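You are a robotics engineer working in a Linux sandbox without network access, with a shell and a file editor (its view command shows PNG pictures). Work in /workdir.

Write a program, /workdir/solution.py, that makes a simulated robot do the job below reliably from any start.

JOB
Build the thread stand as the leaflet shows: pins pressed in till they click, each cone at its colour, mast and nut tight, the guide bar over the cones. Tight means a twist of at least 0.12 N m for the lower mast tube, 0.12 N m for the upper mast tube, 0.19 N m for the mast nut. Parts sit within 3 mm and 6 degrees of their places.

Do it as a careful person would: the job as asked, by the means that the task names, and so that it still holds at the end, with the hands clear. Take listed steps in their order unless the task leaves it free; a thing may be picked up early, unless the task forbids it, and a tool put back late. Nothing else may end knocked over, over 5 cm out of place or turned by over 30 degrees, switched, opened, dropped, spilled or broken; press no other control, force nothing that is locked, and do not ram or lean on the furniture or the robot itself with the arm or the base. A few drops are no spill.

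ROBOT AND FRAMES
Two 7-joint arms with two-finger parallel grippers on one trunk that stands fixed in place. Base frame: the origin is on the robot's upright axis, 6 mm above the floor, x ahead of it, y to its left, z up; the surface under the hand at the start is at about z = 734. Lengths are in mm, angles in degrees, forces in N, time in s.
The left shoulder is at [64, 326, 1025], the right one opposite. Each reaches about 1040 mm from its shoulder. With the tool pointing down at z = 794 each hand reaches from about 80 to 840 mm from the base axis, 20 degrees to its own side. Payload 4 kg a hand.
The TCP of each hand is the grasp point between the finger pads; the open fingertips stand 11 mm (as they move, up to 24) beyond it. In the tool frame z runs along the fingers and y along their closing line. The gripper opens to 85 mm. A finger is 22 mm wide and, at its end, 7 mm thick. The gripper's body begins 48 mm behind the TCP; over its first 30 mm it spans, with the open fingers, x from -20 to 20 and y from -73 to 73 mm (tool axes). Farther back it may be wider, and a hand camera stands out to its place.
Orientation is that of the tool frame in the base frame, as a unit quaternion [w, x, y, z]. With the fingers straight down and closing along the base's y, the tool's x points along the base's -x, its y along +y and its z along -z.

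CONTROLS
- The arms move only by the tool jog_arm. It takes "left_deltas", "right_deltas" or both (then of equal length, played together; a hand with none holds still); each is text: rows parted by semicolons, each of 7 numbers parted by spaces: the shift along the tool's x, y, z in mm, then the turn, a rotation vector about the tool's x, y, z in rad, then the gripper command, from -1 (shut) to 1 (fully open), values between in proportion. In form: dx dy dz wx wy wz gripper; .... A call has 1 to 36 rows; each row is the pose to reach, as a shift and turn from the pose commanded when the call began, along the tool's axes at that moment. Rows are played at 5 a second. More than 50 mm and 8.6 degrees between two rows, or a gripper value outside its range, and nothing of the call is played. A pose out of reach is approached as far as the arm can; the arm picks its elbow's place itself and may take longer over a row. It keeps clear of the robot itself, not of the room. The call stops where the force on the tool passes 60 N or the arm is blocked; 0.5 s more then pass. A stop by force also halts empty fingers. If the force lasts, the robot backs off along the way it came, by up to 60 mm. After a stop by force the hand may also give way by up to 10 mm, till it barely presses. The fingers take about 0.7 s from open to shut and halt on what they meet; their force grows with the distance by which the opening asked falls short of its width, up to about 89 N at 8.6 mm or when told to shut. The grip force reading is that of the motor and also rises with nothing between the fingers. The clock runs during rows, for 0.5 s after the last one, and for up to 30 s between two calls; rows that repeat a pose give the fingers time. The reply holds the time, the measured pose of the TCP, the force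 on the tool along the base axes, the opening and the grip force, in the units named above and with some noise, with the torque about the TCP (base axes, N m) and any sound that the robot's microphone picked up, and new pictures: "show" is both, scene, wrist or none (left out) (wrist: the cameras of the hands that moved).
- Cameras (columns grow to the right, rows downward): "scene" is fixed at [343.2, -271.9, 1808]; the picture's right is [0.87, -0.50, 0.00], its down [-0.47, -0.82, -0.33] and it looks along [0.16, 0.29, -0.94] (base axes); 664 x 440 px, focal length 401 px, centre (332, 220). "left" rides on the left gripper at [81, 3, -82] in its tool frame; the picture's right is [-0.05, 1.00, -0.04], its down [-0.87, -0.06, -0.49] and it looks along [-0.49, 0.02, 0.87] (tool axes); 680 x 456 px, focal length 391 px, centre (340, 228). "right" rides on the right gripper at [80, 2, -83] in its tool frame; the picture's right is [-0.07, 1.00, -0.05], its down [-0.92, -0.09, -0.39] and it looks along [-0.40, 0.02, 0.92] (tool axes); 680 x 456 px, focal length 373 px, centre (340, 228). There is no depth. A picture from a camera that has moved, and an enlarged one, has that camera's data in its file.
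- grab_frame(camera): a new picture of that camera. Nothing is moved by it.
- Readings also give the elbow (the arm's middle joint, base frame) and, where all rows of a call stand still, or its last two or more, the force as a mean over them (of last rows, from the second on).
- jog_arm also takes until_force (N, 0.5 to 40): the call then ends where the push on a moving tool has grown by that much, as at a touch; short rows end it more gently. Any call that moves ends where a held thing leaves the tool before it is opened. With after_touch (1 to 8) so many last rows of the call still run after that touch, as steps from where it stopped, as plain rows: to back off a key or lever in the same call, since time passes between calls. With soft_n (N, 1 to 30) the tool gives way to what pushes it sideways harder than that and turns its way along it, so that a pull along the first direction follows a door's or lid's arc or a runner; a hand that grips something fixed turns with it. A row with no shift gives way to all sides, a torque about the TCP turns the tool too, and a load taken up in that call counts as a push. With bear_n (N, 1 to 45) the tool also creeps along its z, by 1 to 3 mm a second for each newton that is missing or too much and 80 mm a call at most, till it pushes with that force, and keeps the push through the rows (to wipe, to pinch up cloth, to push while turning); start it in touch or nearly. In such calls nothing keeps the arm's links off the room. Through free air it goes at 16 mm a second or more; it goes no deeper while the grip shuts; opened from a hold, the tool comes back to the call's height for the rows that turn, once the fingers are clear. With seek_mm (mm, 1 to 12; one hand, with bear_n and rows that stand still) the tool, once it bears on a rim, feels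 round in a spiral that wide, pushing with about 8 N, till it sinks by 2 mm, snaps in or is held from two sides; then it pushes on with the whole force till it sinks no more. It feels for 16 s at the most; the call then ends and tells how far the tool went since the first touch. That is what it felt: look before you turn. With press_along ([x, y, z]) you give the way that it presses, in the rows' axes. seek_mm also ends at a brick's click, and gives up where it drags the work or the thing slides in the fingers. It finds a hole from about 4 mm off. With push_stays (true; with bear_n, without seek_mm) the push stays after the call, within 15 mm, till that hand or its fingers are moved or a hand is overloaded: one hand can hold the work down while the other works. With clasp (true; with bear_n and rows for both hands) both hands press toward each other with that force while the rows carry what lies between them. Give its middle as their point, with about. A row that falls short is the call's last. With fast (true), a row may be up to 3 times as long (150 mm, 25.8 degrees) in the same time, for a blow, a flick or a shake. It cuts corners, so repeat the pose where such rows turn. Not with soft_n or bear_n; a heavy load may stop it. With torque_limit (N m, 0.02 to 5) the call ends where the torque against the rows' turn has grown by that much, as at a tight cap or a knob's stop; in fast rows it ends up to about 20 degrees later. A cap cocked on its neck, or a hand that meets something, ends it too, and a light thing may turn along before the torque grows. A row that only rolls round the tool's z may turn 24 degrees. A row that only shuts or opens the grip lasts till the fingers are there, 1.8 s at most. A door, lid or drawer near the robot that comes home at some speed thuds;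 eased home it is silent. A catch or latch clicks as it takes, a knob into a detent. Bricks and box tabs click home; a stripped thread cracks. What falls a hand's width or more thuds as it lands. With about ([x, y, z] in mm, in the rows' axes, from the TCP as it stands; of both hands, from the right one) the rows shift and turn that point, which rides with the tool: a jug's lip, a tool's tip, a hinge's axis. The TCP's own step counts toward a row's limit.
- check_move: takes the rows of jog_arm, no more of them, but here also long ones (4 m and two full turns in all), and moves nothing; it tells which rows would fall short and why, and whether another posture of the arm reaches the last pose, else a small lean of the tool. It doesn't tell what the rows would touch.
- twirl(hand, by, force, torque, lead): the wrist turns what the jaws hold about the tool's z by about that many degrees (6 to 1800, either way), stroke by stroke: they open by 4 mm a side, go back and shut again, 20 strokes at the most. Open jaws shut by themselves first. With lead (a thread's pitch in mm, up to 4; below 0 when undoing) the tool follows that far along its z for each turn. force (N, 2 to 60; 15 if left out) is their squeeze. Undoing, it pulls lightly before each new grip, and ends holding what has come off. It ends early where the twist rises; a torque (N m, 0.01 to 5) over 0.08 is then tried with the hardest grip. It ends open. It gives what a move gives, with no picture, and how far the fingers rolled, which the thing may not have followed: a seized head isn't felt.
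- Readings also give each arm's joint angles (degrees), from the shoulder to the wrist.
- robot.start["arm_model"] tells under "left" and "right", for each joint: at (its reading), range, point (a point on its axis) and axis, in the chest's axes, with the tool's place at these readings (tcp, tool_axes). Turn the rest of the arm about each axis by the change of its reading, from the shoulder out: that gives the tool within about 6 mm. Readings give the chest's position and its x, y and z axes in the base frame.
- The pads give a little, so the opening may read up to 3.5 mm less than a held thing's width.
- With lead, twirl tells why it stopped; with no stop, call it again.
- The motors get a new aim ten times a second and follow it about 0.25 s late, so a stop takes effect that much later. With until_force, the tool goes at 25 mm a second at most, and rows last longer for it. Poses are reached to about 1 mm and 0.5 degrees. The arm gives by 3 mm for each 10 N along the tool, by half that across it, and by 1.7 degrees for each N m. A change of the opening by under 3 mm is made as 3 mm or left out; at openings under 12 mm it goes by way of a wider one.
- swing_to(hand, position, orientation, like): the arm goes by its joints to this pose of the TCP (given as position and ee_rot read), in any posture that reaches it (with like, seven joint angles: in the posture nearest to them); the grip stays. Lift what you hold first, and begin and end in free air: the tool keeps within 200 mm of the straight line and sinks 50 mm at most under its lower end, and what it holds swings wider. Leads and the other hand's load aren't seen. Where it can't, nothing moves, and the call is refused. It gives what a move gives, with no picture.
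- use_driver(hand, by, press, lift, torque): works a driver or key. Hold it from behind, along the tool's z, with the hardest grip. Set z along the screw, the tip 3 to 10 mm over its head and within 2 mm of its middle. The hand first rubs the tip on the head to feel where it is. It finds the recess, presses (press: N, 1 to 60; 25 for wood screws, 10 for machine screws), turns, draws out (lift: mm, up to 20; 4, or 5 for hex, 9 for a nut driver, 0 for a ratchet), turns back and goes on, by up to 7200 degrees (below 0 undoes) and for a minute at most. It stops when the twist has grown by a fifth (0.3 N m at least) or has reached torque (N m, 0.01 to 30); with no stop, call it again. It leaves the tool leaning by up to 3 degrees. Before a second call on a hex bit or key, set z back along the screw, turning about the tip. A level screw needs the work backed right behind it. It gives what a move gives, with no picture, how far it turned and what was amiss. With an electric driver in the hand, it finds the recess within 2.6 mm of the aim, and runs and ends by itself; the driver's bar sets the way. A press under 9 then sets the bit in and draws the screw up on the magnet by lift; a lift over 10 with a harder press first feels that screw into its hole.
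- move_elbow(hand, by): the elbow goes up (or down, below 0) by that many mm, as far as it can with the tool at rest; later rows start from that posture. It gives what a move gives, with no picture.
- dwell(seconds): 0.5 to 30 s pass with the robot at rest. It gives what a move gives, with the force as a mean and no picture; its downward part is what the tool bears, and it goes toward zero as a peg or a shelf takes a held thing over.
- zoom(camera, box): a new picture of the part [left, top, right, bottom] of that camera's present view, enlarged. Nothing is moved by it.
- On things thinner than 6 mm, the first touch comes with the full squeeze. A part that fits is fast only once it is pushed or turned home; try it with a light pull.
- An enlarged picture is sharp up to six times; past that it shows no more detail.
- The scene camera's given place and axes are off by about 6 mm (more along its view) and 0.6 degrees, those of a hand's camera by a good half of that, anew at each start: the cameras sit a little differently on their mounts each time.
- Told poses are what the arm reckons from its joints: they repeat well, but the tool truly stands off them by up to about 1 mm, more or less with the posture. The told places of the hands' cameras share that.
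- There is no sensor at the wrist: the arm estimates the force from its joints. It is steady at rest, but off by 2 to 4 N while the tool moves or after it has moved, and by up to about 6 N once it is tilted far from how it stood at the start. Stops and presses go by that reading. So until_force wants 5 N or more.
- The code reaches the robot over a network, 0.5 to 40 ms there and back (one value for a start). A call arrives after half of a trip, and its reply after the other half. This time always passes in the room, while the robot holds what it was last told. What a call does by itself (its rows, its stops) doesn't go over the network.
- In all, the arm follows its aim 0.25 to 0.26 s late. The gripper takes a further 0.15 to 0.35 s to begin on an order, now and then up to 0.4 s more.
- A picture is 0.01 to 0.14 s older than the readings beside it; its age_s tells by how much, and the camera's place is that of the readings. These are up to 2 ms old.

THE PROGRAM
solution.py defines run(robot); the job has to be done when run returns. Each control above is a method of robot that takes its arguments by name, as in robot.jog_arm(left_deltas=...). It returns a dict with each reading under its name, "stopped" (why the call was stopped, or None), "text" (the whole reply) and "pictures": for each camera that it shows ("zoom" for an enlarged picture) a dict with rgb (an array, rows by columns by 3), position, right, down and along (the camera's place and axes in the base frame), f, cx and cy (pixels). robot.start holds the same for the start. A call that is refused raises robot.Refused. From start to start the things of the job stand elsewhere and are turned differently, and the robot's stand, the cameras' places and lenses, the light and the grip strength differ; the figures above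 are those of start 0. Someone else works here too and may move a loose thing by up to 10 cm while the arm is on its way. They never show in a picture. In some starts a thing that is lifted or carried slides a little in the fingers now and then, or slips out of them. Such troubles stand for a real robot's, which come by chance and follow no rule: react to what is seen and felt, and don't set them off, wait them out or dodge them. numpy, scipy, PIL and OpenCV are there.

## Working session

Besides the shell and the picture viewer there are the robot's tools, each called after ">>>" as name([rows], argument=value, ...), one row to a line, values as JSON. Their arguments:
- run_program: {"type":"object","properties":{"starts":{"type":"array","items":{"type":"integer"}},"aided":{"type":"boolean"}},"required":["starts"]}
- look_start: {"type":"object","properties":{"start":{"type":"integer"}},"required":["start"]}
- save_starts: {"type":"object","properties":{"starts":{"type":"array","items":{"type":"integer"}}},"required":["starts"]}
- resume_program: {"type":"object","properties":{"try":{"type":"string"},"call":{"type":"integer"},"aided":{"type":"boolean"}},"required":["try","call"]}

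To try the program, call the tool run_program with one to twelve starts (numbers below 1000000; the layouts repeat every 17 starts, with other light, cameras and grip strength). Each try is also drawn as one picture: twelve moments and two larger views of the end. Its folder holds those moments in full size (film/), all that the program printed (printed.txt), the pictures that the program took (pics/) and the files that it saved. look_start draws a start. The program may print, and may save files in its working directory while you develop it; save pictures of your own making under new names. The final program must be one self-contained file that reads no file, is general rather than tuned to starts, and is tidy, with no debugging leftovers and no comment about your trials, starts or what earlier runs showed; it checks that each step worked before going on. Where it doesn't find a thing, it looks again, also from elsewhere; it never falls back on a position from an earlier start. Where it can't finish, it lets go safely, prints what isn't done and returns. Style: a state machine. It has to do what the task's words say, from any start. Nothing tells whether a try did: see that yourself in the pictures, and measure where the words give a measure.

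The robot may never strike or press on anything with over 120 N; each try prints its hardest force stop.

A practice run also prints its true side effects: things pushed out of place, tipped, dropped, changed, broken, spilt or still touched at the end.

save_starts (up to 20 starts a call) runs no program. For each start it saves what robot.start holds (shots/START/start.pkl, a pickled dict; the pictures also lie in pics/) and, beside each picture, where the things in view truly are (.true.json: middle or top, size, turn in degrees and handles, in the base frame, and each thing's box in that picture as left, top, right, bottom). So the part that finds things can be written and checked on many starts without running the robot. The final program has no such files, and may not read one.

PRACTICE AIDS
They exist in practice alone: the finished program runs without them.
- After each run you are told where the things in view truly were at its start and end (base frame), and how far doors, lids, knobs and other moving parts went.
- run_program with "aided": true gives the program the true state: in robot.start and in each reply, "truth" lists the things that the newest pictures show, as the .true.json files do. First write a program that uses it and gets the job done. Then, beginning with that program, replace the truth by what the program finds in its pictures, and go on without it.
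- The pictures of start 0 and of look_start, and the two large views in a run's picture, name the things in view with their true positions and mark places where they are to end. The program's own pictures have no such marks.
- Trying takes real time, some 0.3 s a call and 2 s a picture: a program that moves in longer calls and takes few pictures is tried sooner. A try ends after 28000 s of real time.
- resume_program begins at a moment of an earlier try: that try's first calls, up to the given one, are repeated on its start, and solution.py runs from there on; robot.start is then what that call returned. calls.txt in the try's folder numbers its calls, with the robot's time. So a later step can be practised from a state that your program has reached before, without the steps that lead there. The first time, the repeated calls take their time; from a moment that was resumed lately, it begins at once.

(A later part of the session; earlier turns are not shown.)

View /workdir/v/a.png

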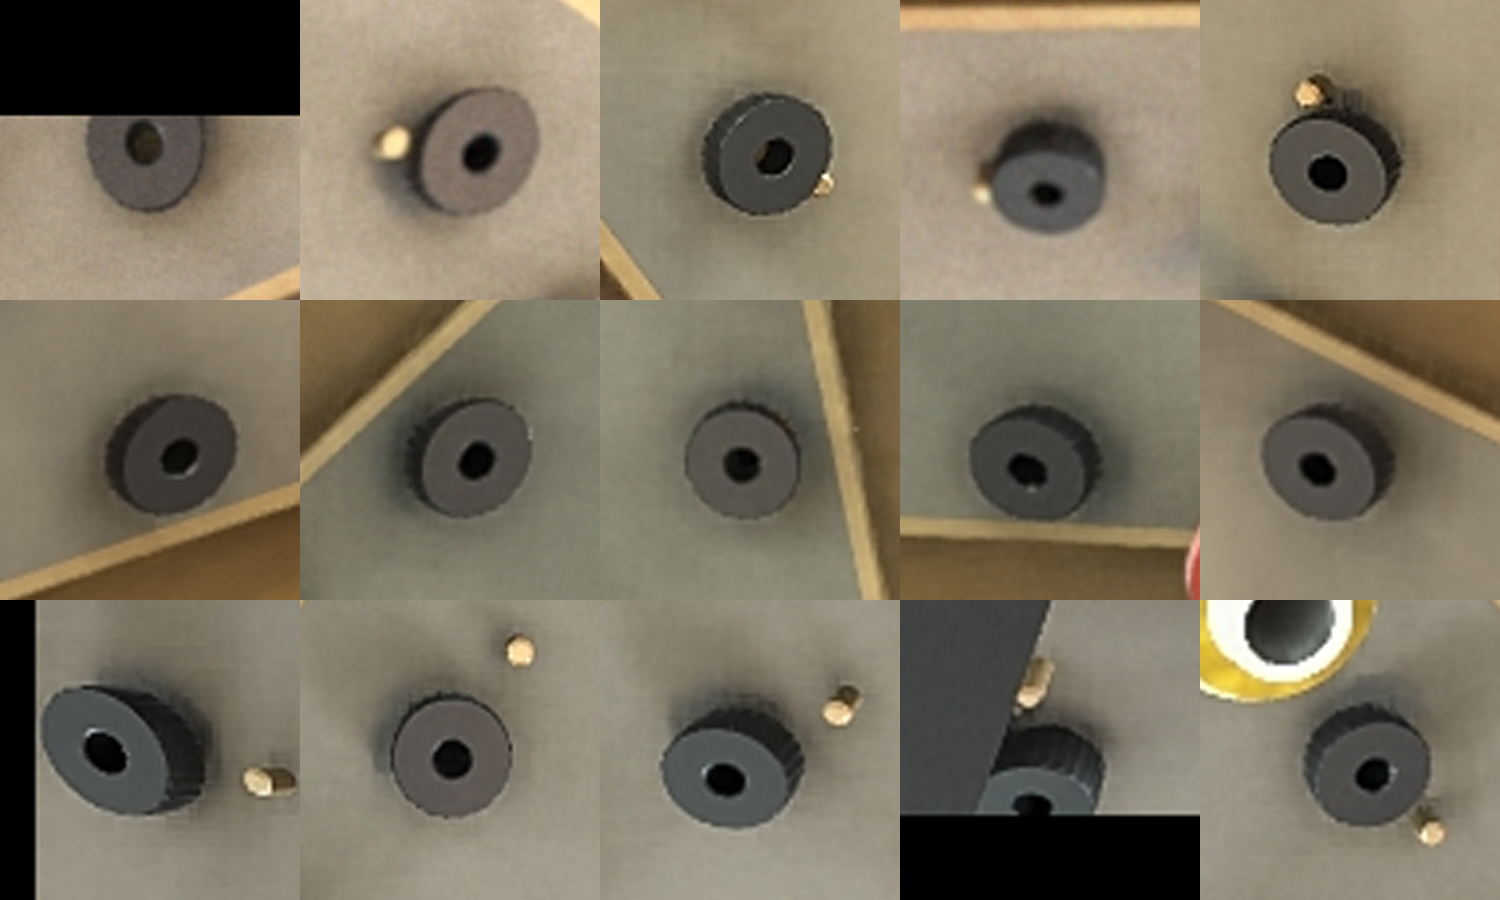

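```bash
cd /workdir && grep -h -B2 -A3 -E "^twirl" runs/009*/printed.txt runs/013*/printed.txt | cut -c1-260 | head -50; cat dev/e8.py; grep -v "^ " runs/014*/printed.txt | cut -c1-330 | head -14; grep -n "heard" dev/lib1.py dev/lib0.py | cut -c1-250
```

```text
[0.16 1.07 3.  ]
   truth  [('lower mast tube', [508.0, 38.0, 816.0], -38.0, 0, [761.0, 871.0])]
twirl right t=178.0 rt=298 p=[508.4  38.  850.2] w=19.4 gf=0.1 F=[ 2.  -0.6  0.1] M=[ 0.1   0.43 -0.24] q=[  49.5   47.5   19.7   72.9  -15.9   62.5 -104.6] el=[267.0, -97.0, 1307.0] stop=the twist at the wrist rose to the torque asked for
     ['fingers rolled: 922.0', 'strokes: 7', 'stopped: the twist at the wrist rose to the torque asked for']
[0.26 0.37 0.4 ]
   truth  [('lower mast tube', [508.0, 38.0, 813.0], 104.0, 0, [758.0, 867.0]), ('thread stand base', [541.0, 24.0, 754.0], 68.0, 0, [740.0, 768.0])]
twirl right t=191.2 rt=318 p=[508.4  37.9 850.2] w=19.8 gf=0.0 F=[ 0.7 -2.3  1.1] M=[ 0.3   0.33 -0.18] q=[  50.3   47.6   21.4   73.1  -17.4   62.6 -110.5] el=[264.0, -92.8, 1307.2] stop=the twist at the wrist rose to the torque asked for
     ['fingers rolled: 2.0', 'strokes: 2', 'stopped: the twist at the wrist rose to the torque asked for']
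[0.26 0.27 0.4 ]
   truth  [('lower mast tube', [508.0, 38.0, 813.0], 104.0, 0, [758.0, 867.0]), ('thread stand base', [541.0, 24.0, 754.0], 68.0, 0, [740.0, 768.0])]
twirl right t=204.1 rt=339 p=[508.3  37.2 850.6] w=19.8 gf=0.1 F=[ 1.2 -0.5  1.1] M=[ 0.1  0.3 -0.2] q=[  50.9   47.7   22.7   73.2  -18.6   62.8 -115.3] el=[262.0, -91.2, 1306.0] stop=the twist at the wrist rose to the torque asked for
     ['fingers rolled: 2.0', 'strokes: 2', 'stopped: the twist at the wrist rose to the torque asked for']
[ 0.16 -0.43  0.8 ]
   truth  [('lower mast tube', [508.0, 38.0, 813.0], 105.0, 0, [758.0, 867.0]), ('thread stand base', [541.0, 24.0, 754.0], 68.0, 0, [740.0, 768.0])]
--
twirl 0.22 right t=578.8 rt=365 p=[ 507.9   38.5 1001.7] w=41.0 gf=0.0 F=[ 0.5 -0.9  2.1] M=[ 0.09  0.33 -0.18] q=[  52.7   40.7   28.6   58.3  -17.4   84.6 -158.9] el=[233.0, -113.0, 1342.0] stop=None
     ['fingers rolled: 730.0', 'strokes: 5']
   truth  [('lower mast tube', [508.0, 38.0, 813.0], 104.0, 0, [758.0, 867.0]), ('upper mast tube', [508.0, 38.0, 921.0], -88.0, 0, [857.0, 984.0]), ('mast nut', [508.0, 38.0, 981.0], -160.0, 0, [973.0, 988.0]), ('thread stand base', [541.0, 24.0, 754.0], 68.0
twirl 0.22 right t=603.2 rt=416 p=[ 507.7   38.  1001.8] w=41.0 gf=0.1 F=[0.2 0.3 0. ] M=[-0.14  0.16 -0.29] q=[ 34.2  40.6 -13.   56.6   9.8  84.   14.1] el=[289.1, -182.0, 1345.1] stop=the twist at the wrist rose to the torque asked for
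     ['fingers rolled: 42.0', 'strokes: 2', 'stopped: the twist at the wrist rose to the torque asked for']
   truth  [('lower mast tube', [508.0, 38.0, 813.0], 105.0, 0, [758.0, 867.0]), ('upper mast tube', [508.0, 38.0, 921.0], -87.0, 0, [857.0, 984.0]), ('thread stand base', [541.0, 24.0, 754.0], 68.0, 0, [740.0, 768.0]), ('thread guide bar', [531.0, 27.0, 965.0]
twirl 0.3 right t=615.8 rt=446 p=[ 508.    37.9 1002. ] w=41.0 gf=0.1 F=[-0.8 -1.7  0.4] M=[ 0.17  0.03 -0.02] q=[ 34.9  40.6 -11.1  56.2   8.2  84.4   6.1] el=[286.9, -178.0, 1344.9] stop=the twist at the wrist rose to the torque asked for
     ['fingers rolled: 2.0', 'strokes: 2', 'stopped: the twist at the wrist rose to the torque asked for']
   truth  [('lower mast tube', [508.0, 38.0, 813.0], 105.0, 0, [758.0, 867.0]), ('upper mast tube', [508.0, 38.0, 921.0], -87.0, 0, [857.0, 984.0]), ('thread stand base', [541.0, 24.0, 754.0], 68.0, 0, [740.0, 768.0]), ('thread guide bar', [531.0, 28.0, 965.0]
twirl 0.45 right t=628.4 rt=473 p=[ 508.    37.9 1002.3] w=41.0 gf=0.1 F=[1.  0.1 0.7] M=[-0.26  0.24 -0.21] q=[35.7 40.6 -8.9 56.   6.6 84.5 -3.1] el=[285.0, -175.1, 1345.0] stop=the twist at the wrist rose to the torque asked for
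     ['fingers rolled: 2.0', 'strokes: 2', 'stopped: the twist at the wrist rose to the torque asked for']
   truth  [('lower mast tube', [508.0, 38.0, 813.0], 106.0, 0, [758.0, 867.0]), ('upper mast tube', [508.0, 38.0, 921.0], -86.0, 0, [857.0, 984.0]), ('thread stand base', [541.0, 24.0, 754.0], 68.0, 0, [740.0, 768.0]), ('thread guide bar', [531.0, 28.0, 965.0]
twirl 0.7 right t=641.1 rt=502 p=[ 508.    38.1 1002.5] w=41.0 gf=0.0 F=[-0.1 -1.2  1.3] M=[ 0.28  0.12 -0.15] q=[ 36.9  40.6  -6.4  55.7   5.   84.9 -13.6] el=[281.9, -170.0, 1344.9] stop=the twist at the wrist rose to the torque asked for
     ['fingers rolled: 2.0', 'strokes: 2', 'stopped: the twist at the wrist rose to the torque asked for']
   truth  [('lower mast tube', [508.0, 38.0, 813.0], 106.0, 0, [758.0, 867.0]), ('upper mast tube', [508.0, 38.0, 921.0], -86.0, 0, [857.0, 984.0]), ('mast nut', [508.0, 38.0, 981.0], 115.0, 0, [973.0, 988.0]), ('thread stand base', [541.0, 24.0, 754.0], 68.0,
def main(robot):
    R=Arm(robot,'right')
    def roll(d,n=3,tag='',pic=False):
        R.take(robot.jog_arm(right_deltas=';'.join([f'0 0 0 0 0 {np.radians(d):.5f} {R.g}']*n)))
        y=''
        if pic: y=[(x['yaw']) for x in R.snap('t')['truth'] if 'lower' in x['name'] or 'base' in x['name']]
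        print(tag,f'yaw {azimuth(R.R[:,0]):.1f} M {R.M} F {R.F} w {R.w}',y,R.r.get('heard',''),R.r['stopped'] or '')
    R.grip(22)
    for i in range(4): roll(-20,tag='free ccw')
    R.grip(0); roll(0,tag='shut',pic=True)
    for i in range(10): roll(-1,tag='loosen',pic=i%3==2)
    for i in range(6): roll(-5,tag='loosen',pic=i%3==2)
    for i in range(5): roll(5,tag='tighten',pic=i%3==2)
    m0=R.M[2]
    for i in range(40):
        roll(2,tag='tighten',pic=i%3==2)
        if abs(R.M[2]-m0)>.9: break
    R.grip(22); roll(0,tag='open',pic=True)
free ccw yaw -56.5 M [ 0.39  0.28 -0.32] F [ 0.7 -1.9  0.6] w 22.4   
free ccw yaw -36.1 M [-0.16  0.3   0.02] F [1.  0.7 2.2] w 22.4   
free ccw yaw -16.2 M [ 0.09  0.27 -0.24] F [ 0.7 -1.5  1.3] w 22.4   
free ccw yaw 3.8 M [ 0.19  0.18 -0.13] F [ 0.9 -1.6  0.2] w 22.4   
shut yaw 3.7 M [ 0.29  0.18 -0.12] F [ 0.7 -1.6  0.2] w 12.9 [68.0, 104.0]  
loosen yaw 4.5 M [ 0.31  0.41 -0.27] F [ 1.8 -1.4  1.2] w 12.9   
loosen yaw 5.4 M [ 0.32  0.39 -0.22] F [ 1.4 -1.   1.2] w 12.9   
loosen yaw 6.3 M [ 0.42  0.45 -0.35] F [ 1.7 -2.   0.5] w 12.9 [68.0, 107.0]  
loosen yaw 7.3 M [ 0.39  0.35 -0.34] F [ 1.3 -1.7  0.5] w 12.9   
loosen yaw 8.4 M [ 0.16  0.43 -0.4 ] F [ 1.2 -0.7  0.8] w 12.9   
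loosen yaw 9.5 M [ 0.22  0.4  -0.4 ] F [ 1.1 -1.   1.1] w 12.9 [68.0, 110.0]  
loosen yaw 10.3 M [ 0.22  0.29 -0.39] F [ 0.8 -1.1  1.3] w 12.9   
loosen yaw 11.7 M [ 0.43  0.34 -0.39] F [ 0.4 -2.   2. ] w 12.9   
loosen yaw 12.5 M [ 0.37  0.4  -0.46] F [ 0.8 -1.4  1. ] w 12.9 [68.0, 113.0]  
```

```bash
cd /workdir && grep -v "^ " runs/014*/printed.txt | cut -c1-110 | sed -n '15,70p'; grep -h -E "^(twirl|touch|ins|down|seek|press)" runs/01[23]*/printed.txt | cut -c1-230 | head -20; sed -n '/def take/,/def /p' dev/lib1.py | cut -c1-260
```

```text
loosen yaw 13.3 M [ 0.42  0.36 -0.4 ] F [ 1.2 -1.6  1.6] w 12.9   
loosen yaw 18.5 M [ 0.14  0.06 -0.4 ] F [ 0.2 -0.8  0.9] w 12.9   
loosen yaw 23.8 M [ 0.24  0.22 -0.32] F [ 0.6 -1.   1.1] w 12.9   
loosen yaw 28.7 M [ 0.15  0.43 -0.22] F [ 1.1 -1.9  0.4] w 12.9 [68.0, 129.0]  
loosen yaw 33.7 M [ 0.1   0.42 -0.18] F [ 1.3 -0.8  1.2] w 12.9   
loosen yaw 38.6 M [ 0.22  0.11 -0.18] F [-0.4 -2.3  1.2] w 12.9   
loosen yaw 43.5 M [ 0.28  0.04 -0.19] F [-0.4 -1.4  0.6] w 12.9 [68.0, 144.0]  
tighten yaw 38.8 M [ 0.07  0.04 -0.23] F [-0.1  0.8  1.8] w 12.9   
tighten yaw 33.5 M [ 0.26  0.28 -0.24] F [ 0.9 -1.4  2.1] w 12.9   
tighten yaw 28.7 M [ 0.33  0.49 -0.2 ] F [ 1.4 -1.   1.1] w 12.9 [68.0, 129.0]  
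tighten yaw 23.9 M [ 0.39  0.33 -0.25] F [ 0.3 -1.6  0.3] w 12.9   
tighten yaw 18.9 M [ 0.37  0.32 -0.23] F [-0.4 -1.5  1.4] w 12.9   
tighten yaw 17.0 M [ 0.38  0.39 -0.13] F [ 1.2 -2.1  0.5] w 12.9   
tighten yaw 15.2 M [-0.07  0.54 -0.16] F [1.4 0.2 1.6] w 12.9   
tighten yaw 13.1 M [ 0.34  0.52 -0.17] F [ 2.  -2.3  0.4] w 12.9 [68.0, 113.0]  
tighten yaw 10.7 M [ 0.45  0.34 -0.08] F [ 1.3 -2.2  2.4] w 12.9   
tighten yaw 8.9 M [ 0.64  0.42 -0.1 ] F [ 1.2 -2.9  2.2] w 12.9   
tighten yaw 6.9 M [ 0.61  0.47 -0.07] F [ 1.1 -3.3 -0.5] w 12.9 [68.0, 107.0]  
tighten yaw 5.2 M [ 0.13  0.48 -0.06] F [ 0.9 -1.8 -0.7] w 12.9   
tighten yaw 2.9 M [ 0.09  0.6  -0.09] F [ 2.3 -1.2  1.1] w 12.9   
tighten yaw 1.7 M [-0.05  0.46  0.31] F [ 1.4 -1.3  1.1] w 12.9 [68.0, 103.0]  
tighten yaw -0.3 M [0.02 0.37 0.44] F [ 1.1 -1.7  1. ] w 12.9   
tighten yaw -2.5 M [-0.06  0.39  0.25] F [ 1.  -1.  -0.4] w 12.9   
tighten yaw -4.6 M [-0.05  0.17  0.24] F [ 0.6 -0.7  1.3] w 12.9 [68.0, 103.0]  
tighten yaw -6.5 M [0.2  0.5  0.08] F [ 2.3 -1.5  0.4] w 12.9   
tighten yaw -8.7 M [0.01 0.51 0.09] F [ 2.9 -0.9  0. ] w 12.9   
tighten yaw -10.6 M [0.27 0.25 0.16] F [ 0.6 -0.9 -0.1] w 12.9 [68.0, 103.0]  
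tighten yaw -12.4 M [-0.08  0.38  0.25] F [ 1.6 -0.2  1.3] w 12.9   
tighten yaw -14.6 M [0.08 0.35 0.1 ] F [ 1.3 -1.6  0.5] w 12.9   
tighten yaw -16.3 M [0.07 0.23 0.09] F [ 0.7 -0.4  1.7] w 12.9 [68.0, 103.0]  
tighten yaw -18.4 M [0.38 0.4  0.19] F [ 1.5 -2.   0.5] w 12.9   
tighten yaw -20.5 M [0.49 0.34 0.18] F [ 1.9 -2.4  1.3] w 12.9   
tighten yaw -22.4 M [0.3  0.12 0.2 ] F [ 1.  -1.7  0.3] w 12.9 [68.0, 103.0]  
tighten yaw -24.6 M [0.35 0.27 0.21] F [ 2.2 -3.9  1.8] w 12.9   
tighten yaw -26.6 M [0.35 0.24 0.21] F [ 2.8 -3.2  2. ] w 12.9   
tighten yaw -28.5 M [0.53 0.27 0.2 ] F [ 1.9 -5.1  2.5] w 12.9 [68.0, 103.0]  
tighten yaw -30.7 M [0.41 0.48 0.31] F [ 3.9 -4.9  1.7] w 12.9   
tighten yaw -32.4 M [0.03 0.48 0.27] F [ 3.1 -1.7  1. ] w 12.9   
tighten yaw -34.2 M [0.13 0.43 0.3 ] F [ 1.9 -1.8  0.7] w 12.9 [68.0, 103.0]  
tighten yaw -36.4 M [0.33 0.28 0.37] F [ 1.7 -1.8  1.2] w 12.9   
tighten yaw -38.5 M [0.38 0.1  0.44] F [ 0.7 -2.2  0.8] w 12.9   
tighten yaw -40.6 M [ 0.21 -0.1   0.36] F [ 0.1 -1.6  1.6] w 12.9 [68.0, 103.0]  
tighten yaw -42.5 M [0.43 0.26 0.3 ] F [ 1.2 -2.8  0.9] w 12.9   
tighten yaw -44.7 M [0.26 0.07 0.2 ] F [ 0.5 -4.   0.6] w 12.9   
tighten yaw -46.5 M [0.21 0.2  0.25] F [ 1.2 -3.3 -0.1] w 12.9 [68.0, 103.0]  
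tighten yaw -48.5 M [0.33 0.3  0.17] F [ 0.9 -3.5  1.7] w 12.9   
tighten yaw -50.4 M [0.44 0.31 0.29] F [ 1.8 -4.8 -0.3] w 12.9   
tighten yaw -52.1 M [0.33 0.36 0.3 ] F [ 1.8 -2.7  0.4] w 12.9 [68.0, 103.0]  
tighten yaw -54.3 M [0.46 0.48 0.33] F [ 1.8 -2.2  2.4] w 12.9   
tighten yaw -56.5 M [0.51 0.28 0.35] F [ 0.9 -2.8  0.6] w 12.9   
tighten yaw -58.4 M [0.39 0.29 0.33] F [ 1.  -2.8  1.6] w 12.9 [68.0, 103.0]  
tighten yaw -60.8 M [0.26 0.14 0.19] F [ 0.3 -3.6  0.5] w 12.9   
open yaw -61.3 M [ 0.34  0.13 -0.05] F [ 0.1 -1.2  0.3] w 22.4 [68.0, 103.0]  
seek left t=399.4 rt=239 p=[533.4  27.5 983.3] w=14.1 gf=71.4 F=[ 0.9 -0.6  0.8] M=[0.1  0.23 0.11] q=[  6.3  47.  -59.2  67.7  40.8  82.7 142.5] el=[363.0, 304.9, 1315.8] stop=stopped in row 3 (left hand): it sank and bears again
touch left t=400.7 rt=243 p=[533.   27.7 983.7] w=14.1 gf=71.7 F=[ 1.2 -0.9  0.1] M=[ 0.25  0.1  -0.01] q=[  5.5  46.3 -59.5  69.3  40.9  81.  142. ] el=[359.9, 310.1, 1320.0] stop=stopped in row 4 (left hand): the force on the to
touch right t=425.9 rt=283 p=[ 508.3   38.2 1006.9] w=27.7 gf=71.9 F=[ 1.2 -0.8  1.1] M=[ 0.01  0.31 -0.07] q=[ 31.1  40.9 -18.3  56.1  11.7  84.6  93.8] el=[296.9, -194.0, 1344.0] stop=stopped in row 7 (right hand): the force on 
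twirl right t=492.2 rt=435 p=[ 509.    38.2 1003.6] w=41.0 gf=0.0 F=[ 0.1 -0.6  1.5] M=[ 0.13  0.19 -0.1 ] q=[  54.3   41.2   32.9   58.3  -20.5   85.2 -167.2] el=[229.0, -107.0, 1338.9] stop=None
twirl right t=514.5 rt=481 p=[ 508.1   38.9 1003.9] w=41.0 gf=0.0 F=[-0.4 -1.7  2. ] M=[ 0.21  0.09 -0.09] q=[  52.1   40.8   27.8   57.5  -17.2   85.3 -149.4] el=[234.8, -114.9, 1340.9] stop=None
twirl 0.22 right t=578.8 rt=365 p=[ 507.9   38.5 1001.7] w=41.0 gf=0.0 F=[ 0.5 -0.9  2.1] M=[ 0.09  0.33 -0.18] q=[  52.7   40.7   28.6   58.3  -17.4   84.6 -158.9] el=[233.0, -113.0, 1342.0] stop=None
twirl 0.22 right t=603.2 rt=416 p=[ 507.7   38.  1001.8] w=41.0 gf=0.1 F=[0.2 0.3 0. ] M=[-0.14  0.16 -0.29] q=[ 34.2  40.6 -13.   56.6   9.8  84.   14.1] el=[289.1, -182.0, 1345.1] stop=the twist at the wrist rose to the torque a
twirl 0.3 right t=615.8 rt=446 p=[ 508.    37.9 1002. ] w=41.0 gf=0.1 F=[-0.8 -1.7  0.4] M=[ 0.17  0.03 -0.02] q=[ 34.9  40.6 -11.1  56.2   8.2  84.4   6.1] el=[286.9, -178.0, 1344.9] stop=the twist at the wrist rose to the torque
twirl 0.45 right t=628.4 rt=473 p=[ 508.    37.9 1002.3] w=41.0 gf=0.1 F=[1.  0.1 0.7] M=[-0.26  0.24 -0.21] q=[35.7 40.6 -8.9 56.   6.6 84.5 -3.1] el=[285.0, -175.1, 1345.0] stop=the twist at the wrist rose to the torque asked fo
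twirl 0.7 right t=641.1 rt=502 p=[ 508.    38.1 1002.5] w=41.0 gf=0.0 F=[-0.1 -1.2  1.3] M=[ 0.28  0.12 -0.15] q=[ 36.9  40.6  -6.4  55.7   5.   84.9 -13.6] el=[281.9, -170.0, 1344.9] stop=the twist at the wrist rose to the torque
    def take(s,r):
        k=s.side+'_'
        s.r=r; s.p=np.array(r[k+'position']); q=r[k+'ee_rot']; s.R=Rot.from_quat([*q[1:],q[0]]).as_matrix()
        s.w=r[k+'width']; s.F=np.array(r[k+'wrist_force']); s.M=np.array(r[k+'moment']); s.q=np.array(r[k+'joint angles']); s.gf=r[k+'grip_force']
        return r
    def show(s,tag=''):
```

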